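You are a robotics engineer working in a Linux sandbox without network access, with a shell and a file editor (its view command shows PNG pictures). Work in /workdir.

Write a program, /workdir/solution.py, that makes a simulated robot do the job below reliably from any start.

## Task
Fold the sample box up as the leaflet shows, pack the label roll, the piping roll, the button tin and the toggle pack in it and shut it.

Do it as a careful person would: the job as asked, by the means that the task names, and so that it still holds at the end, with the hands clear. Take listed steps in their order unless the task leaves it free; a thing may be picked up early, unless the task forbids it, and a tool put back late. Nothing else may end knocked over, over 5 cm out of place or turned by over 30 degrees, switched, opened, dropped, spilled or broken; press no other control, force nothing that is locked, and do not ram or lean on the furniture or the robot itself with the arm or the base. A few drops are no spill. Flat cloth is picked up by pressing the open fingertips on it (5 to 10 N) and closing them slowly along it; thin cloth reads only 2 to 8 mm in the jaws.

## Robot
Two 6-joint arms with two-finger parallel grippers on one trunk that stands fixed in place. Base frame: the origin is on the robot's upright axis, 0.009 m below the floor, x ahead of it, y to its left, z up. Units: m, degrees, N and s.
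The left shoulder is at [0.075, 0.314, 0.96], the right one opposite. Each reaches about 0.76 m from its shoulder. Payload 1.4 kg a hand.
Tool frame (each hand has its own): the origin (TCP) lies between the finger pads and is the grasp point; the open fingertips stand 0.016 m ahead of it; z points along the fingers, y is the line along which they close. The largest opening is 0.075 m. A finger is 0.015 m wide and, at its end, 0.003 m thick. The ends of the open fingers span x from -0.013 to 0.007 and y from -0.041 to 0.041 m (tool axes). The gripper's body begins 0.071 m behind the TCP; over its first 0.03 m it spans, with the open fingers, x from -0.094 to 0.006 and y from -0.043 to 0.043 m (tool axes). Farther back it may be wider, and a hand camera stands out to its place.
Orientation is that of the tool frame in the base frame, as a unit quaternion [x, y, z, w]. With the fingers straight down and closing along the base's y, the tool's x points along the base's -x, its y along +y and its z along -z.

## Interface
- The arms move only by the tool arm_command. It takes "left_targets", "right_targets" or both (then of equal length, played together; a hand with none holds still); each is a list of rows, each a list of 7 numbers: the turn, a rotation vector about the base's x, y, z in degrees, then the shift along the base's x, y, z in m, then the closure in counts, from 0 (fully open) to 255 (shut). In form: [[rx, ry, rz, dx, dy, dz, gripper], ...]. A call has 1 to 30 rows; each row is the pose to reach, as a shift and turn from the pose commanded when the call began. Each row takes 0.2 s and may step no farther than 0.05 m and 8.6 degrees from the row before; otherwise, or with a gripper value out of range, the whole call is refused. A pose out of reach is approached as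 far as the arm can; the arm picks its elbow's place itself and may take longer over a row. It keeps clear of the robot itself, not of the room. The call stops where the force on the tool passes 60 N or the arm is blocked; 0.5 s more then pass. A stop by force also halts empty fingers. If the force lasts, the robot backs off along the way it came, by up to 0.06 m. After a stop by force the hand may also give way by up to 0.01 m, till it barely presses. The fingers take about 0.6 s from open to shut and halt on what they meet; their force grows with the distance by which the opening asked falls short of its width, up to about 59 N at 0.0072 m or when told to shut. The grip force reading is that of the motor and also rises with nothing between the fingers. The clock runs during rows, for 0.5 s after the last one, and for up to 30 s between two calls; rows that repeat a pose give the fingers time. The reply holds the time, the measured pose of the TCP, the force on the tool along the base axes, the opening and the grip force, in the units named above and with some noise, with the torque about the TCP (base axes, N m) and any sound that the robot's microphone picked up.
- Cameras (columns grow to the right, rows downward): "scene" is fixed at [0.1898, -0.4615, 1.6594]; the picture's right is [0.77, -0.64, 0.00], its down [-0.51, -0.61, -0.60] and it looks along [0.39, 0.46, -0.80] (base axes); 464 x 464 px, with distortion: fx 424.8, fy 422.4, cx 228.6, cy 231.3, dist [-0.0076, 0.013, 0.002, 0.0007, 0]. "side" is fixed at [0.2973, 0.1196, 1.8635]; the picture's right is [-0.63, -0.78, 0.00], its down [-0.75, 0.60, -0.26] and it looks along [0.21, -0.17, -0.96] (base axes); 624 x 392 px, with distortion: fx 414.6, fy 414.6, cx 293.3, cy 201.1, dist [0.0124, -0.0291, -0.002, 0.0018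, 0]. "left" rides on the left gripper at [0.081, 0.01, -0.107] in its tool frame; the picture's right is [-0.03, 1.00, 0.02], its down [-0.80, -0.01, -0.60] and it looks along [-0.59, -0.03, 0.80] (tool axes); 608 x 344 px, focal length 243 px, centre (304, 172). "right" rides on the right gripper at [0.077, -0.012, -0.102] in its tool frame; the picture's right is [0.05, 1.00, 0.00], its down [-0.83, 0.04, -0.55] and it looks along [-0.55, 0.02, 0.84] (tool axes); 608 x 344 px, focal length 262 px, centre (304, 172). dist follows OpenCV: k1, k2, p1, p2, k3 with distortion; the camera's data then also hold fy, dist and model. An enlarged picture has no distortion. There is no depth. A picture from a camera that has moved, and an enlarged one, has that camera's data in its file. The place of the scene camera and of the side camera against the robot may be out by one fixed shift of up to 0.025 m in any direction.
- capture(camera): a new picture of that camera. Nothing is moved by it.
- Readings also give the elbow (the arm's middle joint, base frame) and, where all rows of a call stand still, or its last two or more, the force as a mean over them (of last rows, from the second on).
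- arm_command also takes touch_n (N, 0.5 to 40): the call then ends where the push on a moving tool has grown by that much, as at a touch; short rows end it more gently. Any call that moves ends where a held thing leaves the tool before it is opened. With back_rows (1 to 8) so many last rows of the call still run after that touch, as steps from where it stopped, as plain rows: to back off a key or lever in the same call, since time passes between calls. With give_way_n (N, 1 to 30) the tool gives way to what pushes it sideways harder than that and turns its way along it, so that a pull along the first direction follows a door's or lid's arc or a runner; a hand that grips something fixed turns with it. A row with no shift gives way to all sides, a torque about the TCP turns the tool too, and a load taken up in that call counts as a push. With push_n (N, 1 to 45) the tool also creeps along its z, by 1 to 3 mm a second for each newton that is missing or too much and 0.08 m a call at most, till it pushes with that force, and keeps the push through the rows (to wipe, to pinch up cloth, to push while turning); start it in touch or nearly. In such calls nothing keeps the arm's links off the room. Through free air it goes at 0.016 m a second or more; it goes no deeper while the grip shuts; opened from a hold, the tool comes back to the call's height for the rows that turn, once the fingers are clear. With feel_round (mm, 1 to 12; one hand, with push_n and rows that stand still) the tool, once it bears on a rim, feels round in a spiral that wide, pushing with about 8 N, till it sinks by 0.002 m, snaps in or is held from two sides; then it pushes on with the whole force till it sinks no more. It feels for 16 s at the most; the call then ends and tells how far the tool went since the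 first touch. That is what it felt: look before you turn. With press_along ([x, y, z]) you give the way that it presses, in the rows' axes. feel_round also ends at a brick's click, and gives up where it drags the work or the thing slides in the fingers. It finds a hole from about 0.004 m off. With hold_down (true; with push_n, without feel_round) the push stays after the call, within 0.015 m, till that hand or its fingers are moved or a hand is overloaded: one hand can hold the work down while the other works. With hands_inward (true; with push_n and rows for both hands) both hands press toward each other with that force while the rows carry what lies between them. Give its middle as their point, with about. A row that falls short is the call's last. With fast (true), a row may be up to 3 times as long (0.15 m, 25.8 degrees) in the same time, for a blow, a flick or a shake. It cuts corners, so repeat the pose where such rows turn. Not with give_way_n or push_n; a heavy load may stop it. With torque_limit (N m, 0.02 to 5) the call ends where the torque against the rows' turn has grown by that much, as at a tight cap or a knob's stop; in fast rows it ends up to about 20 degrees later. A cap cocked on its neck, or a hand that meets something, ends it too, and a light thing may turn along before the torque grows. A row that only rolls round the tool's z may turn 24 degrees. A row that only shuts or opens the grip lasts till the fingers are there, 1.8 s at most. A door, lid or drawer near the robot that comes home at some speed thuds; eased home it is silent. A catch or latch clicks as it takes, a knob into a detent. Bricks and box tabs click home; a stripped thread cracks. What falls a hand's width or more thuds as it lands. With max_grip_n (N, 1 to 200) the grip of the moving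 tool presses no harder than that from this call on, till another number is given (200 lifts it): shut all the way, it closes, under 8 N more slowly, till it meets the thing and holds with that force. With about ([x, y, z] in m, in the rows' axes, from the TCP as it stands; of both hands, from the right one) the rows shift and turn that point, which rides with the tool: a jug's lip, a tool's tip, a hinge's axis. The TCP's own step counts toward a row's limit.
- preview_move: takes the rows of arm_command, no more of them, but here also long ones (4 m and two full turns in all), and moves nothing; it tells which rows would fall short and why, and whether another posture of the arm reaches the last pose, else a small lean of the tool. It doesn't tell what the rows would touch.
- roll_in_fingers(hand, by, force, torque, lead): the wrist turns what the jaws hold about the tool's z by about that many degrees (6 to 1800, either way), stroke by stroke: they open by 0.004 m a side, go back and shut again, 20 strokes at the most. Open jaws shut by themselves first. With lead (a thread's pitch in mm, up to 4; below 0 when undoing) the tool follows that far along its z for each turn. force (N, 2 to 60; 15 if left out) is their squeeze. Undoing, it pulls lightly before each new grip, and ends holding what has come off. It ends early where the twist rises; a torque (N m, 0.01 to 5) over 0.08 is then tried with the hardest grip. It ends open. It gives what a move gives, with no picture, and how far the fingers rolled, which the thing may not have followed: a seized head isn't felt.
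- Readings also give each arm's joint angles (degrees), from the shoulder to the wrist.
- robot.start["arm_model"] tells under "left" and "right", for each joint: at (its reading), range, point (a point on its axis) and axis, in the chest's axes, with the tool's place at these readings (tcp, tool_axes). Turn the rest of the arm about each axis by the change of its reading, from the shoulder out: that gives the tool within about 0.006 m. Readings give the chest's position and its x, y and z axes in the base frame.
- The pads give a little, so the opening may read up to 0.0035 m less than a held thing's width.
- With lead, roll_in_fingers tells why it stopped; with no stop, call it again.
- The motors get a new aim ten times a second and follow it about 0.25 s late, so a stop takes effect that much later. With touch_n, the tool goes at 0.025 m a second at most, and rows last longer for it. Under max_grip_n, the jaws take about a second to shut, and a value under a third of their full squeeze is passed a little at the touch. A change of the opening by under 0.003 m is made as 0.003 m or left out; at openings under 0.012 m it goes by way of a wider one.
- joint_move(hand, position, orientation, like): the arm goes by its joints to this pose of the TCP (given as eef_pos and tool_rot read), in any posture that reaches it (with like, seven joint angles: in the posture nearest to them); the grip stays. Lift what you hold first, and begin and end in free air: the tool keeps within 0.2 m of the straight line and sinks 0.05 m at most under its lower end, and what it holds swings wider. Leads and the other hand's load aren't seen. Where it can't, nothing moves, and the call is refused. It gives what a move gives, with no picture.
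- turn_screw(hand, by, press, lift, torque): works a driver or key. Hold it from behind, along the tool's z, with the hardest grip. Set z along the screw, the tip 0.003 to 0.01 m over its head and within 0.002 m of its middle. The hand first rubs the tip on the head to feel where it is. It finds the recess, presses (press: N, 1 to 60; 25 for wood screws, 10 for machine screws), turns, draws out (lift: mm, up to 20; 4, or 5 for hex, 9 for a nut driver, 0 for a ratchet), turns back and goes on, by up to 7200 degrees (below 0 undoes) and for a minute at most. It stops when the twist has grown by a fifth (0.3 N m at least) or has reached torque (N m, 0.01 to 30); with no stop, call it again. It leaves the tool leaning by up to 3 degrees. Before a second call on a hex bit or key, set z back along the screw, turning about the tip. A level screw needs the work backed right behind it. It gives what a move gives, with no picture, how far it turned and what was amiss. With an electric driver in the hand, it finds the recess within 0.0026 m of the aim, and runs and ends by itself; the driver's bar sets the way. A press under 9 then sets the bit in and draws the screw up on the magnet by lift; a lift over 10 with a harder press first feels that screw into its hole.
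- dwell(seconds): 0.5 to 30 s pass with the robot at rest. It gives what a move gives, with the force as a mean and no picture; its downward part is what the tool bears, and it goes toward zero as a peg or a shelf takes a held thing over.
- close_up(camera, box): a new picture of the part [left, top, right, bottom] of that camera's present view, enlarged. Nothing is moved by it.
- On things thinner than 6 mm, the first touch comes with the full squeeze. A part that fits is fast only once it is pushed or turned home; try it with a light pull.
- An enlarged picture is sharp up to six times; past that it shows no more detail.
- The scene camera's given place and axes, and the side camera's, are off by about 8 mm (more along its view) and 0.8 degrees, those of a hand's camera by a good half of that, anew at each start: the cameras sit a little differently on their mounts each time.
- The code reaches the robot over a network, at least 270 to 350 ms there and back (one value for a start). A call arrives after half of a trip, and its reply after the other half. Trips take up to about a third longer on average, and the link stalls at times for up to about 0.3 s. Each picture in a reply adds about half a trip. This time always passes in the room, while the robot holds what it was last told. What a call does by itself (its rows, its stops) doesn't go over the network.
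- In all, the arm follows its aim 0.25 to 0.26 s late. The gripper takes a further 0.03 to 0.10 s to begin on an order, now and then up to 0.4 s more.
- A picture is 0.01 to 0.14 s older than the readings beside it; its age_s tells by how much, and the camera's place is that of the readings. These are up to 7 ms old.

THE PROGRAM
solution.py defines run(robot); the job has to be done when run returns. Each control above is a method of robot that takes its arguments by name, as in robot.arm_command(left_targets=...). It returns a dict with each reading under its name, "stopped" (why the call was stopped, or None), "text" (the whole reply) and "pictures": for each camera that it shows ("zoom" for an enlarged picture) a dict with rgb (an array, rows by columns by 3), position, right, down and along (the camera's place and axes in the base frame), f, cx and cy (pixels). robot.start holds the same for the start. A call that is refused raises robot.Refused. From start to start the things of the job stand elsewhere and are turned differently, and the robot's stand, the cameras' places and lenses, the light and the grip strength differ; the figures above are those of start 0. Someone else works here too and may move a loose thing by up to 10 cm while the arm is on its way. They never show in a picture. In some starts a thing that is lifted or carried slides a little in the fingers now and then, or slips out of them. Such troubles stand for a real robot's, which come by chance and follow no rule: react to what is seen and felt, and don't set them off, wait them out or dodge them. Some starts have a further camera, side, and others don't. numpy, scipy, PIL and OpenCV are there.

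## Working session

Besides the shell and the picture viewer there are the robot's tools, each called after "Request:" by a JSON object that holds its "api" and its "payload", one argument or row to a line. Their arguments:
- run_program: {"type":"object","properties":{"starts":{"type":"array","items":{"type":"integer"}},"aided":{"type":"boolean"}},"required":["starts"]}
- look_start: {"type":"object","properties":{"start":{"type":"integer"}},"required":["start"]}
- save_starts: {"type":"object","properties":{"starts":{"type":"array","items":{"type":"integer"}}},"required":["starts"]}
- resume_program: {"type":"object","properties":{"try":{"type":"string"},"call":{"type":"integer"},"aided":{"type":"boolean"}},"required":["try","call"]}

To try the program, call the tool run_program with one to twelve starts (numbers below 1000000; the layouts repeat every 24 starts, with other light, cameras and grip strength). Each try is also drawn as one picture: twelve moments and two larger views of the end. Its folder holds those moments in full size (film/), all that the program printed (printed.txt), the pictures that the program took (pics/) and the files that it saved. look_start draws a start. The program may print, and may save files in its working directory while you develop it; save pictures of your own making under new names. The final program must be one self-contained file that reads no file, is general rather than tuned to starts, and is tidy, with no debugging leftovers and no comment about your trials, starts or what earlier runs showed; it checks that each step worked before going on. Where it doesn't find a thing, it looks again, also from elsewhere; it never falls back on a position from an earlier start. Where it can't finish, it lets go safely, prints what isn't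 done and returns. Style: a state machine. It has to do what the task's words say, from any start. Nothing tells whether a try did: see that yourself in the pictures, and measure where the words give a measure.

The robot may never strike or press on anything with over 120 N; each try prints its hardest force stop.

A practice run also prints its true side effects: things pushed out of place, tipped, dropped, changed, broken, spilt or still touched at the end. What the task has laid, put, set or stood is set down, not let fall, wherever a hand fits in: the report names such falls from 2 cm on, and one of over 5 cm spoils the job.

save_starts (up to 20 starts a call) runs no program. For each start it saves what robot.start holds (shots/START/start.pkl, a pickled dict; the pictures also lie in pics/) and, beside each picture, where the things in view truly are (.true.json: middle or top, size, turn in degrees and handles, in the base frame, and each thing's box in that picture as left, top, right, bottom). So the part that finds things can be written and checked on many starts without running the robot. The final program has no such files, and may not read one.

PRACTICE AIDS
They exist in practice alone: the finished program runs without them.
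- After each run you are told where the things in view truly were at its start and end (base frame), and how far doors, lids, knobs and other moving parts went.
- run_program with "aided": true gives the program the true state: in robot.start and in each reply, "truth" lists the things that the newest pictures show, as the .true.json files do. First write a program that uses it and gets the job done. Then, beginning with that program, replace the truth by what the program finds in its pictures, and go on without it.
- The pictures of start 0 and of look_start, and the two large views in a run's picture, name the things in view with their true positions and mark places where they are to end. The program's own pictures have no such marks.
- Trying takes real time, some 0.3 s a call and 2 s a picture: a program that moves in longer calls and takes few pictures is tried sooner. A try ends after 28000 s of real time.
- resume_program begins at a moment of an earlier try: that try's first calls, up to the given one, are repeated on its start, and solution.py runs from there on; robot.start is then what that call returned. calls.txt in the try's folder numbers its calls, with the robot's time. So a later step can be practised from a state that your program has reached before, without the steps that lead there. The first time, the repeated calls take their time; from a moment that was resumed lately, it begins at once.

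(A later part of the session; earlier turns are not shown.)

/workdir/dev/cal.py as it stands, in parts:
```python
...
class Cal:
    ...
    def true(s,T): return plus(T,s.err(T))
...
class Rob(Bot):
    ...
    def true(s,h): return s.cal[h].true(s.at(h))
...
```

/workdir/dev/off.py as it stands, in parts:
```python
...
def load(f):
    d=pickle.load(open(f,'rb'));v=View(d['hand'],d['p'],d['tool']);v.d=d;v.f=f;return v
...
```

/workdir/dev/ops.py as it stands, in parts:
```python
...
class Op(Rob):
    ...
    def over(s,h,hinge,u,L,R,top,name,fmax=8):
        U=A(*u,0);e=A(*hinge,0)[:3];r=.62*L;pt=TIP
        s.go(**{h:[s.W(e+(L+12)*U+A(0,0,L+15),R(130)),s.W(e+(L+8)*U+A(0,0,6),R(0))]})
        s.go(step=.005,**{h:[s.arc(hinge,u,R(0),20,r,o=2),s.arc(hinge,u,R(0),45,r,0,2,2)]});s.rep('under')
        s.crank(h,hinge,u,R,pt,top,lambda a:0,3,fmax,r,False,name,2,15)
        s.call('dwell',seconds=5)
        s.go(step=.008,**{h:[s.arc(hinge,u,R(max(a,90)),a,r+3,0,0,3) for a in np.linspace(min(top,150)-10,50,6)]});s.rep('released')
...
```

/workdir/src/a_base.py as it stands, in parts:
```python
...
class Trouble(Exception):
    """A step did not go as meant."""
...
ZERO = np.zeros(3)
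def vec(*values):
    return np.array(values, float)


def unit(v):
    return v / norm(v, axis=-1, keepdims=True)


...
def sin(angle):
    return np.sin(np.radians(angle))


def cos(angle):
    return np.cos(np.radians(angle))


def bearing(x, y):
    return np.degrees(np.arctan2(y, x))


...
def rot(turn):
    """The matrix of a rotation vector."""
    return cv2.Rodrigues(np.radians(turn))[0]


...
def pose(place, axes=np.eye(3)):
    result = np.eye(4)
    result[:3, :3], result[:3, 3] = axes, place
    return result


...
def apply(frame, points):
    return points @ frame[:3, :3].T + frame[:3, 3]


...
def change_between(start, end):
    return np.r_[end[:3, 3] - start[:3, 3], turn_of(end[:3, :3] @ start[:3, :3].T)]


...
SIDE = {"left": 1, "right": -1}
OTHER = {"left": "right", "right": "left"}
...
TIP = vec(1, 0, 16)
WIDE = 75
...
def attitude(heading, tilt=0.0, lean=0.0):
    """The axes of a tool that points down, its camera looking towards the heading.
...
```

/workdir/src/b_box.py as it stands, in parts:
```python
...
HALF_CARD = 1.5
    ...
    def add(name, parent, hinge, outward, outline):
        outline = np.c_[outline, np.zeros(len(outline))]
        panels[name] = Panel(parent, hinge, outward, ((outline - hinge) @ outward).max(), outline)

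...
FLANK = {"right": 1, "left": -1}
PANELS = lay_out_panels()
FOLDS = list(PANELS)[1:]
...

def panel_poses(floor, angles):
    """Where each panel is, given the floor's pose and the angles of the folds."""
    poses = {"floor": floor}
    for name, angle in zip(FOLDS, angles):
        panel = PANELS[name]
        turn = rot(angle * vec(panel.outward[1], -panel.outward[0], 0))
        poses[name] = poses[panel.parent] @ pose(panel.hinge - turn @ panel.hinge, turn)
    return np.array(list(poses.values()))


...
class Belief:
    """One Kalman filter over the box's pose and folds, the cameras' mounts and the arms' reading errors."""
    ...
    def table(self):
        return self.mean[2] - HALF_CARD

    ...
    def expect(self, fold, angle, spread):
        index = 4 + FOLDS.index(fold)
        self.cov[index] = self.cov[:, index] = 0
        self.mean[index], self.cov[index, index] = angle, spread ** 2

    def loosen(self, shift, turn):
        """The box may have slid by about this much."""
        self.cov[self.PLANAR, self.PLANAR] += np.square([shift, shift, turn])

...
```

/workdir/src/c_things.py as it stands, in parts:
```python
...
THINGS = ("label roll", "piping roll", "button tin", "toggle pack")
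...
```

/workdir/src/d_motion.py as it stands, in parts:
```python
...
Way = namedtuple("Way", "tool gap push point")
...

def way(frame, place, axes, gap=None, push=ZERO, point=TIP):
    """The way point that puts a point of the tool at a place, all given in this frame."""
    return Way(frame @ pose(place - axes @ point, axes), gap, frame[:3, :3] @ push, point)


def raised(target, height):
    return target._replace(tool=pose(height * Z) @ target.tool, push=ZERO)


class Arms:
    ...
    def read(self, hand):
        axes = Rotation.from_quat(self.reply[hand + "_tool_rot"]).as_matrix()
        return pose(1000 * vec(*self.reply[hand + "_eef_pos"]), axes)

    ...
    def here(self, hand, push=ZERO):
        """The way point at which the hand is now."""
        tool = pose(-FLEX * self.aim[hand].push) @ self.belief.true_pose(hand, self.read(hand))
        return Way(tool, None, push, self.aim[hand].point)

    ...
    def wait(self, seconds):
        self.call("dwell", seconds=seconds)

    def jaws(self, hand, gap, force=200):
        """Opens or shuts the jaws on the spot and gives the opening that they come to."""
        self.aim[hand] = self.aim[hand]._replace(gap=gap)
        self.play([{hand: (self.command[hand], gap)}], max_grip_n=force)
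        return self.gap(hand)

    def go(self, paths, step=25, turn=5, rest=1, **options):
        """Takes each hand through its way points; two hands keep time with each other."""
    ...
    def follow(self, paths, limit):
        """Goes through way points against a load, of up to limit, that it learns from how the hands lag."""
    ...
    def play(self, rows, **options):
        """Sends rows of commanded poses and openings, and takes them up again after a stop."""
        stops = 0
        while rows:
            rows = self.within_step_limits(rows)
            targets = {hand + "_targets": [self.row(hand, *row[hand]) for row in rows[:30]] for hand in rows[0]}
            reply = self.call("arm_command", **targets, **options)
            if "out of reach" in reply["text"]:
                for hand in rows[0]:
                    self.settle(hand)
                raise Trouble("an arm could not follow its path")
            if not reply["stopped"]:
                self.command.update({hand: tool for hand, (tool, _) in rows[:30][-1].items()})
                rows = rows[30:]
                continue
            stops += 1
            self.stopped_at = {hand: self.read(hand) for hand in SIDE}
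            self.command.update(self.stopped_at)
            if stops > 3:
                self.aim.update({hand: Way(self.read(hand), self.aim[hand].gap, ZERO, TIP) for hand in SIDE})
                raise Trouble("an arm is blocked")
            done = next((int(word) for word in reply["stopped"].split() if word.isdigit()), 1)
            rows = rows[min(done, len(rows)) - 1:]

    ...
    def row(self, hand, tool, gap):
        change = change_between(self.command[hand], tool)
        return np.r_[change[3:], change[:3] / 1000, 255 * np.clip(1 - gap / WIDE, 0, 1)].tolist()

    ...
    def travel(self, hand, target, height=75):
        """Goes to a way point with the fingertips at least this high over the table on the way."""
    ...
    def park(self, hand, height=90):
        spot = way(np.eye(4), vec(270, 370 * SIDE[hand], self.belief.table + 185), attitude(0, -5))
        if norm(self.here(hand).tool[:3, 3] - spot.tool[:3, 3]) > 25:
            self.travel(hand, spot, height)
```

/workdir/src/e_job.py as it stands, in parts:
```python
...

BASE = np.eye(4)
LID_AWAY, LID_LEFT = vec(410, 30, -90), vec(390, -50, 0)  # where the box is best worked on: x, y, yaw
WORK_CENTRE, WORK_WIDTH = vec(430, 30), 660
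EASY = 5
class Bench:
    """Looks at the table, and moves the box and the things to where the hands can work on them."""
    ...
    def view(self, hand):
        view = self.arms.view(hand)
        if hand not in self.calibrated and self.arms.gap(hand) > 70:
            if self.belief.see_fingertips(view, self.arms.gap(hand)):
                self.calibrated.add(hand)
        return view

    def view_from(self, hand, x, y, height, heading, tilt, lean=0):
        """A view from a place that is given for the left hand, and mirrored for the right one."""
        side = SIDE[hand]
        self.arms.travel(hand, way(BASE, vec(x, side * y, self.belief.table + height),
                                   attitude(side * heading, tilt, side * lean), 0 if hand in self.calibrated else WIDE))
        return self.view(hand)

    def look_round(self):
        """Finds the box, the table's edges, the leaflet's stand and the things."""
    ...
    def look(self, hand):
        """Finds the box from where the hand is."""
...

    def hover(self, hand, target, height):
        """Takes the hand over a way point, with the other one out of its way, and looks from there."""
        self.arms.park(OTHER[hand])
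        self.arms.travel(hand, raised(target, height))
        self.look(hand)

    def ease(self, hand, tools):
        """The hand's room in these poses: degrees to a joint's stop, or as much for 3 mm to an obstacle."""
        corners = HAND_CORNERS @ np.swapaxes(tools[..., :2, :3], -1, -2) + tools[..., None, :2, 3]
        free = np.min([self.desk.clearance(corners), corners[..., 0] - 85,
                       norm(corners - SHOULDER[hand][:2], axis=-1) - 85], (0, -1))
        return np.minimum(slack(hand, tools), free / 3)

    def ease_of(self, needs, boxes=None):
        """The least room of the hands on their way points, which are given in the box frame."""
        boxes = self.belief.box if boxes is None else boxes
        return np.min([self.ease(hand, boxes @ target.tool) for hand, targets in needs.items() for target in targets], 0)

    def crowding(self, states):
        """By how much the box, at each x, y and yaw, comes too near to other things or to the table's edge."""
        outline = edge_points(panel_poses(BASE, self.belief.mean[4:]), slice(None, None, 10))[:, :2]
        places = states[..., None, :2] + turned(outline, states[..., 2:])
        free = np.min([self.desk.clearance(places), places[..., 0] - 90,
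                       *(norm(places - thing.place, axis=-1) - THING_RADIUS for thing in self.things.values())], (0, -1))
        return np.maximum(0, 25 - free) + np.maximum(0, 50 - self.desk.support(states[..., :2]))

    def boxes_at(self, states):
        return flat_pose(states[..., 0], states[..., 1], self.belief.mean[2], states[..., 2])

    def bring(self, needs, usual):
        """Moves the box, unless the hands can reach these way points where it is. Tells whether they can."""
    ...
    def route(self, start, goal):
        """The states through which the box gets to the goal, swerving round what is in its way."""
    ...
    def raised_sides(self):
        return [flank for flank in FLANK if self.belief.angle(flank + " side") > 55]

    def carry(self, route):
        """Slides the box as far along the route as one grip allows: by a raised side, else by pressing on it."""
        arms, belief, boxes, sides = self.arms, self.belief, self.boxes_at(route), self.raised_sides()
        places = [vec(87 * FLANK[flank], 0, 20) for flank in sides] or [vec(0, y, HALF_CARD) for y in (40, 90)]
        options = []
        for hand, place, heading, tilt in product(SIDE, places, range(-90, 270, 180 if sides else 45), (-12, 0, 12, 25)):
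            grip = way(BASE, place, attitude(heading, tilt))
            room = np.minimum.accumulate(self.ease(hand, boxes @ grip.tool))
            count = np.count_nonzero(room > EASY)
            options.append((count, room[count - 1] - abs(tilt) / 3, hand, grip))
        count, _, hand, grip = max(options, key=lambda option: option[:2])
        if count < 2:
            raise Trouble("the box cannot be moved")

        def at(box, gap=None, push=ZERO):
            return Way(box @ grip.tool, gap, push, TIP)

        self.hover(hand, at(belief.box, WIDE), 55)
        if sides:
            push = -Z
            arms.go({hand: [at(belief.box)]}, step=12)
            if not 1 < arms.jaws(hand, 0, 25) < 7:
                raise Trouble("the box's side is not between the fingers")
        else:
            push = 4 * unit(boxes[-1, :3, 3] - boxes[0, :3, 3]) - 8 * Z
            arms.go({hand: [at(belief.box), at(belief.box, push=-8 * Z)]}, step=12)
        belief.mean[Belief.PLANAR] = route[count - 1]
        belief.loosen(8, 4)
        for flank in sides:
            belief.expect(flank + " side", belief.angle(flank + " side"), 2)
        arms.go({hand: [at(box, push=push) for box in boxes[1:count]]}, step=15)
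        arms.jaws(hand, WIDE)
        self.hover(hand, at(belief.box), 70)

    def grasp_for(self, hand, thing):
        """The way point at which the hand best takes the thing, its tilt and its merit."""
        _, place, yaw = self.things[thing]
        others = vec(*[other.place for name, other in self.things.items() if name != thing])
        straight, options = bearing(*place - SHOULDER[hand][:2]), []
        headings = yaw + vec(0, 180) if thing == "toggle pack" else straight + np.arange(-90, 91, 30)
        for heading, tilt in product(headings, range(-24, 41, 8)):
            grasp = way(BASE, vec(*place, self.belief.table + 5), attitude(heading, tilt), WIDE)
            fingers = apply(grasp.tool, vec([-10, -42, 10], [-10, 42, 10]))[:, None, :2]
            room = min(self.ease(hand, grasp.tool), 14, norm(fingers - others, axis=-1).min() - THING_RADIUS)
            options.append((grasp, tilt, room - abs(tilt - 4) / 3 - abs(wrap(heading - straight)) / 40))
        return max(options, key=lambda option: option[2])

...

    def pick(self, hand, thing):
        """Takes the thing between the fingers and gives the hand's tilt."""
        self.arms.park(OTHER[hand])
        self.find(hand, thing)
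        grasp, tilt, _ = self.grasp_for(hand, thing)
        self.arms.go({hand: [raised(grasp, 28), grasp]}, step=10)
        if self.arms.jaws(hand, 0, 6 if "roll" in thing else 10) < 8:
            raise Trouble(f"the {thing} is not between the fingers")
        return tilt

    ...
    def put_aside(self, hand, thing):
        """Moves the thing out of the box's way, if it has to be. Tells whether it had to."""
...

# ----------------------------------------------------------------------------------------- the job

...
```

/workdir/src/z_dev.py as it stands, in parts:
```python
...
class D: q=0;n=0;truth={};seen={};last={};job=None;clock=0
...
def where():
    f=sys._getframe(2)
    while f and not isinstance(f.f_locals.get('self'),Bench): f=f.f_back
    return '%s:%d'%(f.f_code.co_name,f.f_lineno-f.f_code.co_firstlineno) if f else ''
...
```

```bash
cd /workdir
python3 - <<'E'
import re
p='src/d_motion.py';s=open(p).read()
s=s.replace('''def way(frame, place, axes, gap=None, push=ZERO, point=TIP):
    """The way point that puts a point of the tool at a place, all given in this frame."""
    return Way(frame @ pose(place - axes @ point, axes), gap, frame[:3, :3] @ push, point)


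def raised(target, height):
    return target._replace(tool=pose(height * Z) @ target.tool, push=ZERO)
''','''def way(place, axes, gap=None, push=ZERO, point=TIP):
    """The way point that puts a point of the tool at a place."""
    return Way(pose(place - axes @ point, axes), gap, push, point)


def framed(frame, target):
    return target._replace(tool=frame @ target.tool, push=frame[:3, :3] @ target.push)


def shifted(target, shift):
    return target._replace(tool=pose(shift) @ target.tool, push=ZERO)


def raised(target, height):
    return shifted(target, height * Z)
''').replace("way(np.eye(4), vec(270","way(vec(270")
s=s.replace('''        stops = 0
        while rows:''','''        stops = 0
        pressing = {hand: (self.command[hand], aim.gap) for hand, aim in self.aim.items() if aim.push.any()}
        while rows:''').replace("rows = rows[min(done, len(rows)) - 1:]","rows = [{**pressing, **row} for row in rows[min(done, len(rows)) - 1:]]")
open(p,'w').write(s)
p='src/b_box.py';s=open(p).read()
s=s.replace('''def panel_poses(floor, angles):
    """Where each panel is, given the floor's pose and the angles of the folds."""
    poses = {"floor": floor}
    for name, angle in zip(FOLDS, angles):
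        panel = PANELS[name]
        turn = rot(angle * vec(panel.outward[1], -panel.outward[0], 0))
        poses[name] = poses[panel.parent] @ pose(panel.hinge - turn @ panel.hinge, turn)
    return np.array(list(poses.values()))
''','''def fold_pose(panel, angle):
    turn = rot(angle * vec(panel.outward[1], -panel.outward[0], 0))
    return pose(panel.hinge - turn @ panel.hinge, turn)


def panel_poses(floor, angles):
    """Where each panel is, given the floor's pose and the angles of the folds."""
    poses = {"floor": floor}
    for name, angle in zip(FOLDS, angles):
        poses[name] = poses[PANELS[name].parent] @ fold_pose(PANELS[name], angle)
    return np.array(list(poses.values()))


def folded(name, place, *angles):
    """Where a place of the flat blank gets to, given the angles of the folds from the floor out to its panel."""
    for angle in reversed(angles):
        place, name = apply(fold_pose(PANELS[name], angle), place), PANELS[name].parent
    return place
''')
open(p,'w').write(s)
p='src/e_job.py';s=open(p).read()
s=s[:s.index('# ----------------------------------------------------------------------------------------- the job')]
s=s.replace('way(BASE, ','way(').replace('BASE = np.eye(4)\n','').replace('panel_poses(BASE,','panel_poses(np.eye(4),')
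s=s.replace('''    def hover(self, hand, target, height):
        """Takes the hand over a way point, with the other one out of its way, and looks from there."""
        self.arms.park(OTHER[hand])
        self.arms.travel(hand, raised(target, height))
        self.look(hand)
''','''    def on_box(self, paths):
        return {hand: [framed(self.belief.box, target) for target in path] for hand, path in paths.items()}

    def work(self, paths, **options):
        """Goes through way points that are given in the box frame."""
        self.arms.go(self.on_box(paths), **options)

    def visit(self, hand, target):
        """Takes the hand to a way point in the box frame and looks from there."""
        self.arms.travel(hand, framed(self.belief.box, target))
        self.look(hand)

    def visit_alone(self, hand, target):
        self.arms.park(OTHER[hand])
        self.visit(hand, target)

    def hold(self, hand, target):
        """Pins the box down with the fingertips."""
        self.visit_alone(hand, raised(target, 70))
        self.work({hand: [raised(target, 15), target._replace(push=-3 * Z)]}, step=12)
        self.arms.go({hand: [self.arms.here(hand, target.push)]})
''')
a=s.index('    def carry(self');b=s.index('    def grasp_for')
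s=s[:a]+'''    def carry(self, route):
        """Slides the box as far along the route as one grip allows: by a raised side, else by pressing on it."""
        arms, belief, boxes, sides = self.arms, self.belief, self.boxes_at(route), self.raised_sides()
        if not sides:
            grips = product(SIDE, [vec(0, y, HALF_CARD) for y in (40, 90)], range(-90, 270, 45), (-12, 0, 12, 25))
        elif belief.angle("back wall") < 10:
            grips = product(SIDE, [vec(88 * FLANK[side], 0, 22) for side in sides], (-90, 90), (-12, 0, 12, 25))
        else:
            grips = product(["right"], [vec(87 * FLANK[side], -40, 28) for side in sides], [90], (0, 12, 25))
        options = []
        for hand, place, heading, tilt in grips:
            grip = way(place, attitude(heading, tilt))
            room = np.minimum.accumulate(self.ease(hand, boxes @ grip.tool))
            count = np.count_nonzero(room > EASY)
            options.append((count, room[count - 1] - abs(tilt) / 3, hand, grip))
        count, _, hand, grip = max(options, key=lambda option: option[:2])
        if count < 2:
            raise Trouble("the box cannot be moved")

        opening = 40 if sides else WIDE
        self.visit_alone(hand, raised(grip, 55)._replace(gap=opening))
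        if sides:
            push = -Z
            self.work({hand: [grip]}, step=12)
            if not 1 < arms.jaws(hand, 0, 25) < 7:
                raise Trouble("the box's side is not between the fingers")
        else:
            push = 4 * unit(boxes[-1, :3, 3] - boxes[0, :3, 3]) - 8 * Z
            self.work({hand: [grip, grip._replace(push=-8 * Z)]}, step=12)
        belief.mean[Belief.PLANAR] = route[count - 1]
        belief.loosen(8, 4)
        for side in sides:
            belief.expect(side + " side", belief.angle(side + " side"), 2)
        arms.go({hand: [framed(box, grip)._replace(push=push) for box in boxes[1:count]]}, step=15)
        arms.jaws(hand, opening)
        self.visit(hand, raised(grip, 70))

'''+s[b:]
s=s.replace('def grasp_for(self, hand, thing):','def grasp_for(self, hand, thing, liked_tilt=4):').replace('abs(tilt - 4) / 3','abs(tilt - liked_tilt) / 3')
s=s.replace('def pick(self, hand, thing):','def pick(self, hand, thing, liked_tilt=4):').replace('grasp, tilt, _ = self.grasp_for(hand, thing)','grasp, tilt, _ = self.grasp_for(hand, thing, liked_tilt)')
open('src/e_bench.py','w').write(s)
E
rm src/e_job.py; sed -i 's/\[a-e\]/[a-f]/' build; sed -i 's/ hover:/ visit[a-z_]*:/' lg
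cat > src/f_job.py <<'E'
# ---------------------------------------------------------------- where the fingers go, in the box frame

ROLL, PRESS = 30, 34
END = {"front": -1, "back": 1}
EAR_BEND = {"front": 151, "back": 156}


def crease_way(fold, facing, tilt, inset, roll, gap=WIDE, press=0, shove=0):
    """One fingertip stands inset from the fold's crease; the other lies outward of it, lifted by the roll."""
    panel = PANELS[fold]
    target = way(vec(-inset, -16 * facing * abs(panel.outward[1]), HALF_CARD),
                 attitude(90 * facing, tilt, -facing * roll), gap, vec(-shove, 0, -press), vec(4, facing * gap / 2, 16))
    return framed(pose(panel.hinge, rot(bearing(*panel.outward[:2]) * Z)), target)


def crease_vantage(fold, facing, tilt, angle):
    """From here the panel's edge shows against the table, in a place that tells its angle."""
    return raised(crease_way(fold, facing, tilt, np.interp(angle, [25, 80], [-15, 145]), 0), 65)


def crease_needs(hand, *stance):
    return {hand: [crease_way(*stance, inset, roll, press=1) for inset, roll in ((20, -3), (50, ROLL))]
            + [crease_vantage(*stance, angle) for angle in (0, 90)]}


def ear_way(flank, end, angle, gap):
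    """The fingers lie on both faces of an ear of a raised side."""
    sense, onward = FLANK[flank], END[end]
    reach, twist, tilt = (20, max(angle, 25), 0) if end == "front" else (27, angle, np.interp(angle, [40, 120], [18, 0]))
    return way(vec(88.5 * sense, 68.3 * onward, 22) + reach * vec(-sense * sin(angle), onward * cos(angle), 0),
               attitude(onward * (90 + sense * twist), tilt), gap)


def front_way(wall, top):
    """The leading finger lies against the inner wall's end; the other comes down outside the front wall."""
    angles, lean = (wall, min(top, 90), max(top - 90, 0)), np.interp(wall, [15, 50], [30, 0])
    under = folded("inner wall", vec(40, -169, -HALF_CARD), *angles) + vec(0, 14 * sin(lean) - 3, -14 * cos(lean))
    behind = folded("inner wall", vec(40, -157, -2.5), *angles)
    place = under + np.clip((wall + top - 60) / 25, 0, 1) * (behind - under)
    gap = np.interp(wall, [30, 70], [0, 58]) if top <= 90 else place[1] + np.interp(top, [90, 105, 125], [84, 80, 72])
    return way(place, attitude(180, 0, -lean), gap, point=TIP - (gap / 2 + 1.2) * Y)


def flap_way(wall, flap, gap, pull=0):
    """The fingers lie on both faces of the raised flap and keep the lid stretched."""
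    return way(folded("flap", 264 * Y, wall, 0, flap), attitude(0, 15, wall + flap - 86), gap,
               rot(wall * X) @ vec(0, pull, 0.3 * pull))


def lid_way(wall, lid, reach, off=0):
    """The fingertips lie against the lid's outside, this far above its crease."""
    return way(folded("lid", vec(0, 118.3 + reach, -3.5), wall, lid) + off * Y,
               attitude(0, 10, -np.interp(wall + lid, [60, 120, 180], [55, 35, 30])), 0)


def tuck_way(lid, flap, off):
    return way(folded("flap", vec(0, 265.5, -off), 90, lid, flap), attitude(0, 5, 55), 0)


def packing_way(hand, thing, column, tilt):
    """A thing's place on the box's floor: the left hand fills the back row, the right hand the front row."""
    if thing == "toggle pack":
        y, heading = (28, 0) if hand == "left" else (-22, 180)
    else:
        y, heading = (37, -90) if hand == "left" else (-25, 90)
    lowest, highest = (-9, -5) if heading == -90 else (-10, 25)
    return way(vec(35.5 * column, y, 6.5), attitude(heading, np.clip(tilt, lowest, highest)))


# ----------------------------------------------------------------------------------------- the job

class Job(Bench):
    """The state machine: each state does one piece of the work, or sees that it is done, and names the next."""

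    def survey(self):
        """find the box and the things"""
        self.look_round()
        return "clear_table"

    def clear_table(self):
        """make room for the box"""
        ordered = sorted(THINGS, key=lambda thing: self.things[thing].place[1])
        for hand, index in (("right", 0), ("right", 1), ("left", 3), ("left", 2)):
            if self.put_aside(hand, ordered[index]):
                return "clear_table"
        return "fold_sides"

    def fold_sides(self):
        """fold up the sides"""
        return "fold_sides" if self.crease_any(("right side", "left side"), 79, 146, LID_AWAY) else "fold_ears"

    def fold_ears(self):
        """fold in the ears"""
        holders, needs = {}, {}
        ends = {flank: [end for end in END if self.belief.angle(f"{flank} {end} ear") < 80] for flank in FLANK}
        for flank in filter(ends.get, FLANK):
            holders[flank] = way(vec(-50 * FLANK[flank], 0, HALF_CARD), attitude(90, 10, -22 * FLANK[flank]), 0, -12 * Z)
            needs[flank] = {OTHER[flank]: [holders[flank]], flank: [
                ear_way(flank, end, angle, 5) for end in ends[flank] for angle in (0, 50, EAR_BEND[end])]}
        if not needs:
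            return "fold_front"
        flank = max(needs, key=lambda flank: self.ease_of(needs[flank]))
        if self.bring(needs[flank], LID_AWAY):
            self.hold(OTHER[flank], holders[flank])
            for end in ends[flank]:
                self.bend_ear(flank, end)
            self.arms.park(flank)
            self.visit(OTHER[flank], raised(holders[flank], 80))
        return "fold_ears"

    def fold_front(self):
        """fold up the front wall and roll it over the ears till its tabs click"""
        arms, belief = self.arms, self.belief
        wall, top = belief.angle("front wall"), belief.angle("wall top") + belief.angle("inner wall")
        if wall + top < 17:
            self.crease_any(("inner wall",), 90, 50, LID_AWAY)
            return "fold_front"
        holder = way(vec(-25, -14, HALF_CARD), attitude(90, 4, -38), 0, -20 * Z)
        start = front_way(wall, top)
        if not self.bring({"left": [holder], "right": [shifted(start, -25 * Y), front_way(90, 90)]}, LID_AWAY):
            return "fold_front"

        self.hold("left", holder)
        self.visit("right", shifted(start, vec(0, -25, 60)))
        for fold in ("front wall", "wall top", "inner wall"):
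            belief.expect(fold, 35, 14)
        self.work({"right": [shifted(start, -25 * Y), start._replace(push=2 * Y)]}, step=10)
        rising = np.linspace((wall, top), (91, max(top, 22)), 11)[1:]
        tipping = [(90, angle) for angle in (45, 60, 75) if angle > top]
        arms.follow(self.on_box({"right": [front_way(*angles) for angles in (*rising, *tipping)]}), 10)
        arms.go({"left": [arms.here("left")]})
        self.work({"left": [shifted(holder, shift) for shift in vec([0, 14, 20], [-15, 24, 70], [-85, 34, 70])]})
        arms.follow(self.on_box({"right": [front_way(90, angle) for angle in (90, 105, 120, 135, 150, 160, 170, 180)]}), 8)
        arms.heard = ""
        if not 6 < arms.jaws("right", 0, 30) < 14:
            raise Trouble("the front wall has not closed round the ears")
        arms.jaws("right", 0, 14)
        arms.go({"right": [arms.here("right", -35 * Z)]}, rest=5)
        arms.jaws("right", 0, 9)
        arms.go({"right": [arms.here("right")]})
        arms.jaws("right", 30)
        arms.go({"right": [raised(arms.here("right"), 80)]})
        belief.loosen(5, 3)
        if "click" not in arms.heard:
            raise Trouble("the front wall's tabs did not click")
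        for fold in ("front wall", "wall top", "inner wall", "left side", "right side"):
            belief.expect(fold, 89, 2)
        self.look("right")
        return "fold_wings"

    def fold_wings(self):
        """fold up the lid's wings"""
        return "fold_wings" if self.crease_any(("right wing", "left wing"), 93, 170, LID_AWAY) else "fold_flap"

    def fold_flap(self):
        """fold up the lid's flap"""
        return "fold_flap" if self.crease_any(("flap",), 64, 125, LID_LEFT) else "raise_back"

    def raise_back(self):
        """fold up the back wall"""
        belief = self.belief
        wall, lid = belief.angle("back wall"), belief.angle("lid")
        if wall > 40:
            return "pack"
        holder = way(vec(0, 5, HALF_CARD), attitude(0, 10, 32), 0, -22 * Z)
        if self.bring({"right": [holder], "left": [flap_way(0, 74, 0), lid_way(15, 0, 25, 130), lid_way(94, 30, 25)]},
                      LID_LEFT):
            self.hold("right", holder)
            if wall < 10:
                self.lift_lid()
            else:
                self.push_back_wall(wall, lid)
            self.visit("right", shifted(holder, vec(0, -45, 85)))
            self.look("left")
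        return "raise_back"

    def pack(self):
        """pack the things"""
        return None

    def crease_any(self, folds, enough, furthest, usual):
        """Works on one of these folds that does not yet rest at enough degrees. Tells whether there was one."""
        belief = self.belief
        folds = [fold for fold in folds if belief.angle(fold) < enough]
        if not folds:
            return False

        def merit(option, boxes=None):
            return min(self.ease_of(crease_needs(*option), boxes), 14) - abs(option[3] - 8) / 5

        options = list(product(SIDE, folds, (1, -1), (8, 0, 16, 24)))
        best = max(options, key=lambda option: merit(option) + belief.angle(option[1]) / 10 * (merit(option) > 0))
        if merit(best) < EASY:
            usual = usual if self.raised_sides() else vec(*usual[:2], belief.mean[3])
            best = max(options, key=lambda option: merit(option, self.boxes_at(usual)))
            if not self.bring(crease_needs(*best), usual):
                return True
        self.crease(best[0], best[1:], furthest)
        return True

    def crease(self, hand, stance, furthest):
        """Bends a panel further up: one finger pins its neighbour down, the other takes its edge and rolls over."""
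        arms, belief, fold = self.arms, self.belief, stance[0]
        vantage = crease_vantage(*stance, belief.angle(fold))
        if norm(change_between(arms.here(hand).tool, belief.box @ vantage.tool)) > 40:
            self.visit_alone(hand, vantage)
        angle, length = belief.angle(fold), PANELS[fold].length
        upright, first = angle > 52, -4 if angle < 10 else 2
        inset = min(65 - length * cos(angle), 0.72 * length * sin(furthest - ROLL) / sin(ROLL) if upright else 35)

        def at(*settings):
            return crease_way(*stance, inset, *settings)

        def span(roll, height):
            return inset * cos(roll) + np.sqrt(max(0, length ** 2 - (height + inset * sin(abs(roll))) ** 2))

        self.work({hand: [raised(at(first), height) for height in (60, length * sin(angle) + 12)]})
        self.work({hand: [at(first + 2), at(first + 2, WIDE, 4), at(first, WIDE, 20),
                          at(first, inset + length * cos(min(angle, 90)) + 2, PRESS)]}, step=6)
        footing = arms.jaws(hand, 0, 9) - length * cos(angle)
        if angle > 25 or first < 0:
            footing = inset
        tight = footing * cos(ROLL) + HALF_CARD + cos(furthest - ROLL) * (
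            length if furthest < 90 + ROLL else footing * sin(ROLL) / sin(furthest - ROLL))
        height = length if upright else length * sin(angle)
        belief.loosen(4, 2)
        belief.expect(fold, min(0.58 * furthest, np.interp(angle, [0, 22, 35, 55], [20, 38, 75, 100])), 10)
        self.work({hand: [at(roll, max(tight, span(roll, height)), PRESS, np.clip(roll + 2, 0, 6))._replace(gap=tight)
                          for roll in np.r_[np.arange(first, 2, 0.6), np.linspace(2, ROLL, 11)]]})
        if upright and arms.gap(hand) > tight + 3:
            self.work({hand: [at(ROLL, tight, PRESS, 9)]}, rest=4, max_grip_n=14)
        arms.wait(5)
        opening = [at(ROLL, *step) for step in np.linspace((arms.gap(hand), PRESS), (WIDE, 15), 7)[1:]]
        self.work({hand: [*opening, at(ROLL - 4), raised(at(10), 25), raised(at(0), 60),
                          crease_vantage(*stance, belief.angle(fold))]}, max_grip_n=200)
        self.look(hand)

    def bend_ear(self, flank, end):
        """Twists an ear far enough inward, loosely between the fingers, for it to spring back square."""
        arms, hand, fold, furthest = self.arms, flank, f"{flank} {end} ear", EAR_BEND[end]
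        angle = self.belief.angle(fold)

        def sweep(start, finish):
            return [ear_way(flank, end, step, 5) for step in np.linspace(start, finish, 9)]

        self.visit(hand, raised(ear_way(flank, end, angle, 40), 55))
        self.work({hand: [ear_way(flank, end, angle, 40)]}, step=12)
        taken = max(angle, 25 * (end == "front"))
        self.work({hand: [ear_way(flank, end, *step) for step in np.linspace((angle, 40), (taken, 5), 6)]
                   + sweep(taken, furthest)})
        gripped = 1 < arms.jaws(hand, 0, 15) < 6
        arms.wait(4)
        arms.jaws(hand, 5)
        off = ear_way(flank, end, 86, 30)
        self.work({hand: [*sweep(furthest, 86), off, off, raised(off, 55)]})
        if not gripped:
            raise Trouble(f"the {fold} is not between the fingers")
        self.belief.expect(fold, 0.58 * furthest, 2)
        self.belief.loosen(2, 2)

    def lift_lid(self):
        """Lifts the stretched lid by its flap, so that the back wall keeps off the table."""
        arms, flap = self.arms, self.belief.angle("flap")
        self.visit("left", raised(flap_way(0, flap, 40), 60))
        self.work({"left": [flap_way(0, flap, 40)]}, step=12)
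        if not 1 < arms.jaws("left", 0, 20) < 7:
            raise Trouble("the flap is not between the fingers")
        self.belief.expect("back wall", 17, 6)
        self.belief.expect("lid", 8, 5)
        self.work({"left": [flap_way(wall, flap, 0, min(4, wall / 6)) for wall in np.linspace(0, 50, 21)]})
        arms.wait(3)
        self.work({"left": [flap_way(wall, flap, 0) for wall in (42, 35, 28)]})
        arms.jaws("left", 40)
        self.work({"left": [shifted(flap_way(28, flap, 40), vec(0, -10, 50)), way(vec(0, 300, 150), attitude(0, 10, -30))]})

    def push_back_wall(self, wall, lid):
        """Pushes the back wall upright from under the lid, and lets it spring back part way."""
        self.visit("left", raised(lid_way(wall, lid, 25, 150), 60))
        self.belief.expect("back wall", 48, 10)
        self.belief.expect("lid", lid + 5, 5)
        self.work({"left": [lid_way(wall, lid, 25, off) for off in (130, 40)]})
        self.arms.follow(self.on_box({"left": [lid_way(step, lid + 5, 25) for step in np.linspace(wall, 94, 8)]}), 8)
        self.arms.wait(3)
        self.work({"left": [lid_way(step, lid, 25, 10) for step in np.linspace(85, 45, 6)]}, step=8)
        self.work({"left": [lid_way(45, lid, 25, 110), way(vec(0, 270, 130), attitude(0, 10, -30))]})


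E
python3 - <<'E'
import json,glob,collections
d=collections.defaultdict(set)
for f in glob.glob('/workdir/shots/*/pics/*scene.true.json'):
    j=json.load(open(f));j=j if isinstance(j,list) else j.get('things',j)
    for t in j:
        if t['name'] in("label roll","piping roll","button tin","toggle pack"): d[t['name']].add(tuple(round(1000*v) for v in t['size']))
for k,v in d.items(): print(k,sorted(v))
E
grep -n "BASE" src/*.py dev/*.py | head; cat dev/off.py
```

```text
import sys,glob;sys.path[:0]=['/workdir']
from solution import *
D.log=open('/dev/null','w')
def load(f):
    d=pickle.load(open(f,'rb'));v=View(d['hand'],d['p'],d['tool']);v.d=d;v.f=f;return v
def replay(run,upto=999):
    b=Belief();V=[load(f) for f in sorted(glob.glob('/workdir/runs/%s/[0-9]*.pkl'%run))[:upto]];seen=set()
    for v in V:
        if v.hand not in seen and v.d['gap'][v.hand]>70 and b.see_fingertips(v,v.d['gap'][v.hand]): seen.add(v.hand)
        v.ok=b.see_box(v) or b.see_box(v,True)
    return b,VTraceback (most recent call last):
  File "<stdin>", line 6, in <module>
KeyError: 'size'
```

```bash
cd /workdir && python3 - <<'E'
p='src/f_job.py';s=open(p).read()
s=s.replace('''        footing = arms.jaws(hand, 0, 9) - length * cos(angle)
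        if angle > 25 or first < 0:
            footing = inset
''','''        footing = min(inset + 4, arms.jaws(hand, 0, 9) - overhang)
''').replace('''        inset = min(65 - length * cos(angle), 0.72''','''        overhang = length * cos(min(angle, 90)) + 1
        inset = min(67 - overhang, 0.72''').replace('''at(first, WIDE, 20),
                          at(first, inset + length * cos(min(angle, 90)) + 2, PRESS)]}''','''at(first, WIDE, 20),
                          at(first, inset + overhang + 2, PRESS)]}''')
open(p,'w').write(s)
E
./build "resume='054_start4/state51',ticks=14,until='fold_front'"
```

```text
(no output)
```

Request:
{"api": "resume_program", "payload": {
  "try": "054_start4",
  "call": 51,
  "aided": true
}}

```text
start 4: the program ran to its end; ended at 576 s after 102 calls; force stops 0; side effects: none; picture: runs/059_start4/film.png
truly, at the start (base frame, m): sample box middle [0.449, 0.05, 0.732], turned -105.0 degrees; label roll middle [0.387, -0.375, 0.741]; sample box inside top [0.451, 0.049, 0.734], turned -105.0 degrees; piping roll middle [0.368, -0.205, 0.741]; button tin middle [0.266, 0.217, 0.741], turned 17.0 degrees; toggle pack middle [0.411, 0.26, 0.741], turned 160.0 degrees; sample box right side middle [0.421, -0.057, 0.732], turned to 0.0 degrees (shut 90.0, open 0.0); sample box right front ear middle [0.326, -0.031, 0.732], turned to -0.0 degrees (shut 90.0, open 0.0); sample box inner wall middle [0.305, 0.088, 0.732], turned to 0.0 degrees (shut 90.0, open 0.0); sample box left front ear middle [0.383, 0.181, 0.732], turned to -0.0 degrees (shut 90.0, open 0.0); sample box wall top middle [0.331, 0.081, 0.732], turned to -0.0 degrees (shut 90.0, open 0.0); sample box front wall middle [0.357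, 0.074, 0.732], turned to -0.0 degrees (shut 90.0, open 0.0); sample box right back ear middle [0.512, -0.081, 0.732], turned to 0.0 degrees (shut 90.0, open 0.0); sample box left side middle [0.477, 0.156, 0.732], turned to 0.0 degrees (shut 90.0, open 0.0); sample box right lid wing middle [0.605, -0.095, 0.732], turned to 0.0 degrees (shut 90.0, open 0.0); sample box back wall middle [0.541, 0.025, 0.732], turned to -0.0 degrees (shut 90.0, open 0.0)
truly, at the end (base frame, m): sample box middle [0.449, 0.048, 0.733], turned -105.0 degrees; label roll middle [0.387, -0.375, 0.741]; sample box inside top [0.45, 0.048, 0.734], turned -105.0 degrees; piping roll middle [0.451, -0.298, 0.741]; button tin middle [0.285, 0.362, 0.741], turned 115.0 degrees; toggle pack middle [0.408, 0.364, 0.741], turned -169.0 degrees; sample box right side middle [0.419, -0.058, 0.733], turned to 0.0 degrees (shut 90.0, open 0.0); sample box right front ear middle [0.326, -0.032, 0.733], turned to 0.0 degrees (shut 90.0, open 0.0); sample box right back ear middle [0.511, -0.083, 0.733], turned to 0.0 degrees (shut 90.0, open 0.0); sample box front wall middle [0.357, 0.074, 0.733], turned to 0.0 degrees (shut 90.0, open 0.0); sample box back wall middle [0.541, 0.023, 0.733], turned to 0.0 degrees (shut 90.0, open 0.0); sample box wall top middle [0.331, 0.081, 0.733], turned to -0.0 degrees (shut 90.0, open 0.0); sample box right lid wing middle [0.604, -0.098, 0.733], turned to 0.0 degrees (shut 90.0, open 0.0); sample box inner wall middle [0.305, 0.088, 0.733], turned to -0.0 degrees (shut 90.0, open 0.0); sample box left side middle [0.473, 0.136, 0.756], turned to 80.0 degrees (shut 90.0, open 0.0); sample box lid middle [0.627, -0.001, 0.733], turned to -0.0 degrees (shut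 90.0, open 0.0)
truly, parts that move: sample box right side turns from 90 (shut) to 0 (open) degrees: 0 at the start, 0 to 0.1 on the way, 0 at the end; sample box right front ear turns from 90 (shut) to 0 (open) degrees: -0 at the start, -0 to -0 on the way, 0 at the end; sample box inner wall turns from 90 (shut) to 0 (open) degrees: 0 at the start, 0 to 0 on the way, -0 at the end; sample box left front ear turns from 90 (shut) to 0 (open) degrees: -0 at the start, -6 to -0 on the way, -0.4 at the end; sample box wall top turns from 90 (shut) to 0 (open) degrees: -0 at the start, -0 to -0 on the way, -0 at the end; sample box front wall turns from 90 (shut) to 0 (open) degrees: -0 at the start, -0 to -0 on the way, 0 at the end; sample box right back ear turns from 90 (shut) to 0 (open) degrees: 0 at the start, 0 to 0 on the way, 0 at the end; sample box left side turns from 90 (shut) to 0 (open) degrees: 0 at the start, 0 to 137.4 on the way, 80 at the end
```

```bash
cd /workdir && ./lg
```

```text
== fold_sides 51 t152
53 SEE l q0.99 moved [-1 -1 1] err [-12 -3 0 -1]
55 work:2 l[-73 -6 -2] g69 F[0 0 -34]
56 crease:20 l[-71 -6 -1] g60 F[0 0 -34]
57 work:2 l[-47 -4 -12] g9 F[6 0 -34] | ls=11
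60 SEE l q1.00 moved [0 -2 0] err [-10 -3 -1 -1]
== fold_sides 60 t187
62 work:2 l[-67 -9 -1] g68 F[0 0 -34]
63 crease:20 l[-66 -9 -2] g64 F[0 0 -34]
64 work:2 l[-66 -7 -2] g53 F[6 0 -34] | ls=48
66 work:2 l[-93 -1 65] g75 | ls=24
67 SEE l q1.00 moved [-2 0 0] err [-10 -3 -1 -1]
== fold_sides 67 t215
69 work:2 l[-65 -10 -2] g68 F[0 0 -34]
70 crease:20 l[-64 -10 -2] g64 F[0 0 -34]
71 work:2 l[-67 -7 -2] g49 F[6 0 -34] | ls=63
73 work:2 l[-50 2 71] g75 | ls=34
74 SEE l q1.00 moved [-2 0 0] err [-10 -5 -1 -1]
== fold_sides 74 t243
76 work:2 l[-60 -9 -2] g68 F[0 0 -34]
77 crease:20 l[-45 -8 -1] g28 F[0 0 -34] | ls=87
78 work:2 l[-47 -6 -8] g16 F[6 0 -34] | lbe=-2 lfe=-2 ls=136
79 crease:30 | lbe=-6 lfe=-6 ls=137
80 work:2 l[34 -1 65] g75 | lbe=-0 lfe=-0 ls=80 box[448 48 733 -105 0]
81 SEE l q0.99 moved [0 0 0] err [-9 -4 -1 0]
== fold_sides 81 t271
83 SEE l q1.00 moved [1 0 -1] err [-10 -3 -1 0]
85 work:2 l[73 -11 -2] g70 F[0 0 -34]
86 crease:20 l[72 -11 -2] g67 F[0 0 -34]
87 work:2 l[49 -14 -11] g20 F[-6 0 -34]
90 SEE l q1.00 moved [-1 1 0] err [-11 -3 -1 -1]
== fold_sides 90 t304
92 work:2 l[72 -10 -2] g70 F[0 0 -34]
93 crease:20 l[72 -11 -2] g67 F[0 0 -34]
94 work:2 l[45 -14 -12] g14 F[-6 0 -34]
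97 SEE l q1.00 moved [0 0 0] err [-11 -3 -1 -1]
== fold_sides 97 t334
99 work:2 l[72 -10 -2] g70 F[0 0 -34]
100 crease:20 l[72 -11 -2] g67 F[0 0 -34]
101 work:2 l[45 -14 -12] g12 F[-6 0 -34]
104 SEE l q1.00 moved [0 0 0] err [-11 -3 -1 -1]
== fold_sides 104 t365
106 work:2 l[71 -11 -2] g70 F[0 0 -34]
107 crease:20 l[71 -10 -2] g67 F[0 0 -34]
108 work:2 l[45 -14 -12] g14 F[-6 0 -34]
111 SEE l q1.00 moved [0 0 0] err [-11 -3 -1 -1]
== fold_sides 111 t395
113 work:2 l[72 -11 -2] g70 F[0 0 -34]
114 crease:20 l[72 -11 -2] g67 F[0 0 -34]
115 work:2 l[49 -14 -10] g22 F[-6 0 -34]
118 SEE l q1.00 moved [1 0 0] err [-11 -3 -1 -1]
== fold_sides 118 t424
120 work:2 l[72 -9 -2] g70 F[0 0 -34]
121 crease:20 l[71 -9 -2] g67 F[0 0 -34]
122 work:2 l[47 -12 -12] g15 F[-6 0 -34]
125 SEE l q1.00 moved [0 0 0] err [-11 -3 -1 -1]
== fold_sides 125 t454
127 work:2 l[72 -11 -2] g70 F[0 0 -34]
128 crease:20 l[71 -11 -2] g67 F[0 0 -34]
129 work:2 l[50 -14 -10] g27 F[-6 0 -34]
132 SEE l q1.00 moved [0 0 0] err [-11 -3 -1 -1]
== fold_sides 132 t485
134 work:2 l[72 -10 -2] g70 F[0 0 -34]
135 crease:20 l[72 -9 -2] g67 F[0 0 -34]
136 work:2 l[49 -13 -11] g20 F[-6 0 -34]
139 SEE l q0.99 moved [0 0 0] err [-11 -3 -1 -1]
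== fold_sides 139 t515
141 work:2 l[72 -11 -2] g70 F[0 0 -34]
142 crease:20 l[71 -10 -2] g67 F[0 0 -34]
143 work:2 l[48 -14 -10] g22 F[-6 0 -34]
146 SEE l q0.99 moved [1 0 0] err [-11 -2 -1 -1]
== fold_sides 146 t545
148 work:2 l[72 -10 -2] g70 F[0 0 -34]
149 crease:20 l[71 -10 -2] g67 F[0 0 -34]
150 work:2 l[47 -13 -12] g16 F[-6 0 -34]
153 SEE l q0.99 moved [0 0 0] err [-11 -2 -1 -1]
== end fold_sides 153
```

```bash
cd /workdir && cat dev/flex.py; cat dev/ov.py; sed -i "s/while f and not isinstance(f.f_locals.get('self'),Bench): f=f.f_back/while f and (not isinstance(f.f_locals.get('self'),Bench) or f.f_code.co_name=='work'): f=f.f_back/" src/z_dev.py
cat > src/z_exp.py <<'E'
def exp(self):
    arms=self.arms;hand='left'
    for fold in('right side',):
        options = list(product(SIDE, [fold], (1, -1), (8, 0, 16, 24)))
        best=max(options,key=lambda o:min(self.ease_of(crease_needs(*o)), 14) - abs(o[3] - 8) / 5);print(best,file=D.log)
        at=lambda *a:crease_way(*best[1:],18.5,*a)
        self.visit(hand,crease_vantage(*best[1:],0))
        self.work({hand:[raised(at(-4),12)]});arms.view(hand)
        self.work({hand:[at(-2),at(-2,WIDE,4)]},step=6);arms.view(hand)
        self.work({hand:[at(-4,WIDE,20)]},step=6);arms.view(hand)
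        self.work({hand:[at(-4,69,34)]},step=6);arms.jaws(hand,0,9);arms.view(hand)
        for r in(-2,0,2):
            self.work({hand:[at(r,66,34,r+2)._replace(gap=0)]});arms.view(hand)
Job.exp=exp
E
./build "resume='059_start4/state81',ticks=1,state='exp'"
```

```text
import sys;sys.path[:0]=['/workdir/dev']
from ov import *
ims=[]
for n in sys.argv[2:]:
    v=load(glob.glob('/workdir/runs/%s*/%03d.pkl'%(sys.argv[1],int(n)))[0]);b=prior(v);Belief.JITTER=vec(6,6,6,3,3,3)
    for f in FOLDS:
        if f in v.d['truth']: b.expect(f,v.d['truth'][f]['now'],.1)
    pick = np.eye(len(b.mean));link = np.vstack([pick[:b.BOX], pick[b.mount[v.hand]],error_modes(v.hand, v.tool) @ pick[b.arm[v.hand]]])
    p,c=link@b.mean,link@b.cov@link.T*1e-3+1e-6*np.eye(len(link));c[-6:,-6:]+=np.diag(b.JITTER**2);F=OutlineFit(v,p,c);q,s,_=F.refine(p)
    T=inv(b.box)@nudge(v.tool,s[-6:]);T0=inv(b.box)@nudge(v.tool,p[-6:]);g=v.d['gap'][v.hand]/2
    print(n,'%.2f'%q,change_between(T0,T),apply(T,vec([4,g,16],[4,-g,16])).ravel(),'dq',joints_for(v.hand,b.box@T)-joints_for(v.hand,b.box@T0),'tau',levers(v.hand,joints_for(v.hand,v.tool),TIP)@Z*20)
    im=np.clip(v.rgb,0,255).astype('u1').copy()
    for f,pp in zip(F.poses(s),PANELS.values()): cv2.polylines(im,[np.round(8*v.pixels(apply(f,pp.outline))).astype('i4')],True,(255,0,255),1,cv2.LINE_AA,3)
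    ims.append(im)
Image.fromarray(np.vstack([np.hstack(ims[i:i+2]) for i in range(0,len(ims),2)])).save('/workdir/v/a.png')
# python3 dev/ov.py run n n n ... -> v/a.png with the fitted outline (refits from the saved prior); n may be run:n
import sys;sys.path[:0]=['/workdir/dev']
from off import *
D.log=sys.stdout
def prior(v):
    b=Belief();b.mean=v.d['mean'].copy();b.cov=v.d['cov'].copy();D.truth=D.seen=v.d['truth'];return b
def draw(b,v):
    im=np.clip(v.rgb,0,255).astype('u1').copy()
    for f,p in zip(panel_poses(inv(b.camera(v))@b.box,b.mean[4:]),PANELS.values()):
        cv2.polylines(im,[np.round(8*v.pixels(apply(f,p.outline))).astype('i4')],True,(255,0,255),1,cv2.LINE_AA,3)
    for s in(1,-1):
        cv2.circle(im,tuple(np.round(v.pixels(apply(inv(nudge(v.mount,b.mean[b.mount[v.hand]])),vec(6,s*(v.d['gap'][v.hand]/2+1.3),16)))).astype(int).tolist()),2,(0,255,0),1)
    return im
if __name__=='__main__':
    ims=[]
    for n in sys.argv[2:]:
        r,n=n.split(':') if ':' in n else (sys.argv[1],n)
        v=load(glob.glob('/workdir/runs/%s*/%03d.pkl'%(r,int(n)))[0] if len(r)==3 else '/workdir/runs/%s/%03d.pkl'%(r,int(n)));b=prior(v);D.n=n;b.see_box(v) or b.see_box(v,True);ims.append(draw(b,v))
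    ims+=[0*ims[0]]*(len(ims)%2 if len(ims)>1 else 0)
    Image.fromarray(np.vstack([np.hstack(ims[i:i+2]) for i in range(0,len(ims),2)])).save('/workdir/v/a.png')
```

Request:
{"api": "resume_program", "payload": {
  "try": "059_start4",
  "call": 81,
  "aided": true
}}

```text
start 4: the program ran to its end; ended at 299 s after 17 calls; force stops 0; side effects: trim box is still touched; trim box right side is still touched; picture: runs/060_start4/film.png
truly, at the start (base frame, m): sample box middle [0.449, 0.05, 0.732], turned -105.0 degrees; label roll middle [0.387, -0.375, 0.741]; sample box inside top [0.451, 0.049, 0.734], turned -105.0 degrees; piping roll middle [0.368, -0.205, 0.741]; button tin middle [0.266, 0.217, 0.741], turned 17.0 degrees; toggle pack middle [0.411, 0.26, 0.741], turned 160.0 degrees; sample box right side middle [0.421, -0.057, 0.732], turned to 0.0 degrees (shut 90.0, open 0.0); sample box right front ear middle [0.326, -0.031, 0.732], turned to -0.0 degrees (shut 90.0, open 0.0); sample box inner wall middle [0.305, 0.088, 0.732], turned to 0.0 degrees (shut 90.0, open 0.0); sample box left front ear middle [0.383, 0.181, 0.732], turned to -0.0 degrees (shut 90.0, open 0.0); sample box wall top middle [0.331, 0.081, 0.732], turned to -0.0 degrees (shut 90.0, open 0.0); sample box front wall middle [0.357, 0.074, 0.732], turned to -0.0 degrees (shut 90.0, open 0.0); sample box right back ear middle [0.512, -0.081, 0.732], turned to 0.0 degrees (shut 90.0, open 0.0); sample box left side middle [0.477, 0.156, 0.732], turned to 0.0 degrees (shut 90.0, open 0.0); sample box right lid wing middle [0.605, -0.095, 0.732], turned to 0.0 degrees (shut 90.0, open 0.0); sample box back wall middle [0.541, 0.025, 0.732],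 turned to -0.0 degrees (shut 90.0, open 0.0)
truly, at the end (base frame, m): sample box middle [0.448, 0.047, 0.732], turned -105.0 degrees; label roll middle [0.387, -0.375, 0.741]; sample box inside top [0.45, 0.047, 0.734], turned -105.0 degrees; piping roll middle [0.451, -0.298, 0.741]; button tin middle [0.285, 0.362, 0.741], turned 115.0 degrees; toggle pack middle [0.408, 0.364, 0.741], turned -169.0 degrees; sample box right side middle [0.42, -0.059, 0.734], turned to 4.8 degrees (shut 90.0, open 0.0); sample box right front ear middle [0.326, -0.034, 0.734], turned to 0.0 degrees (shut 90.0, open 0.0); sample box right back ear middle [0.511, -0.083, 0.734], turned to 0.0 degrees (shut 90.0, open 0.0); sample box front wall middle [0.356, 0.072, 0.733], turned to 0.0 degrees (shut 90.0, open 0.0); sample box back wall middle [0.54, 0.023, 0.732], turned to 0.0 degrees (shut 90.0, open 0.0); sample box wall top middle [0.33, 0.079, 0.733], turned to -0.0 degrees (shut 90.0, open 0.0); sample box inner wall middle [0.304, 0.086, 0.733], turned to -0.0 degrees (shut 90.0, open 0.0); sample box right lid wing middle [0.604, -0.098, 0.732], turned to 0.0 degrees (shut 90.0, open 0.0); sample box left side middle [0.471, 0.135, 0.756], turned to 80.1 degrees (shut 90.0, open 0.0); sample box left front ear middle [0.377, 0.16, 0.756], turned to -0.4 degrees (shut 90.0, open 0.0)
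truly, parts that move: sample box right side turns from 90 (shut) to 0 (open) degrees: 0 at the start, 0 to 4.8 on the way, 4.8 at the end; sample box right front ear turns from 90 (shut) to 0 (open) degrees: -0 at the start, -0 to -0 on the way, 0 at the end; sample box inner wall turns from 90 (shut) to 0 (open) degrees: 0 at the start, 0 to 0 on the way, -0 at the end; sample box left front ear turns from 90 (shut) to 0 (open) degrees: -0 at the start, -6 to -0 on the way, -0.4 at the end; sample box wall top turns from 90 (shut) to 0 (open) degrees: -0 at the start, -0 to -0 on the way, -0 at the end; sample box front wall turns from 90 (shut) to 0 (open) degrees: -0 at the start, -0 to -0 on the way, 0 at the end; sample box right back ear turns from 90 (shut) to 0 (open) degrees: 0 at the start, 0 to 0 on the way, 0 at the end; sample box left side turns from 90 (shut) to 0 (open) degrees: 0 at the start, 0 to 137.4 on the way, 80.1 at the end
```

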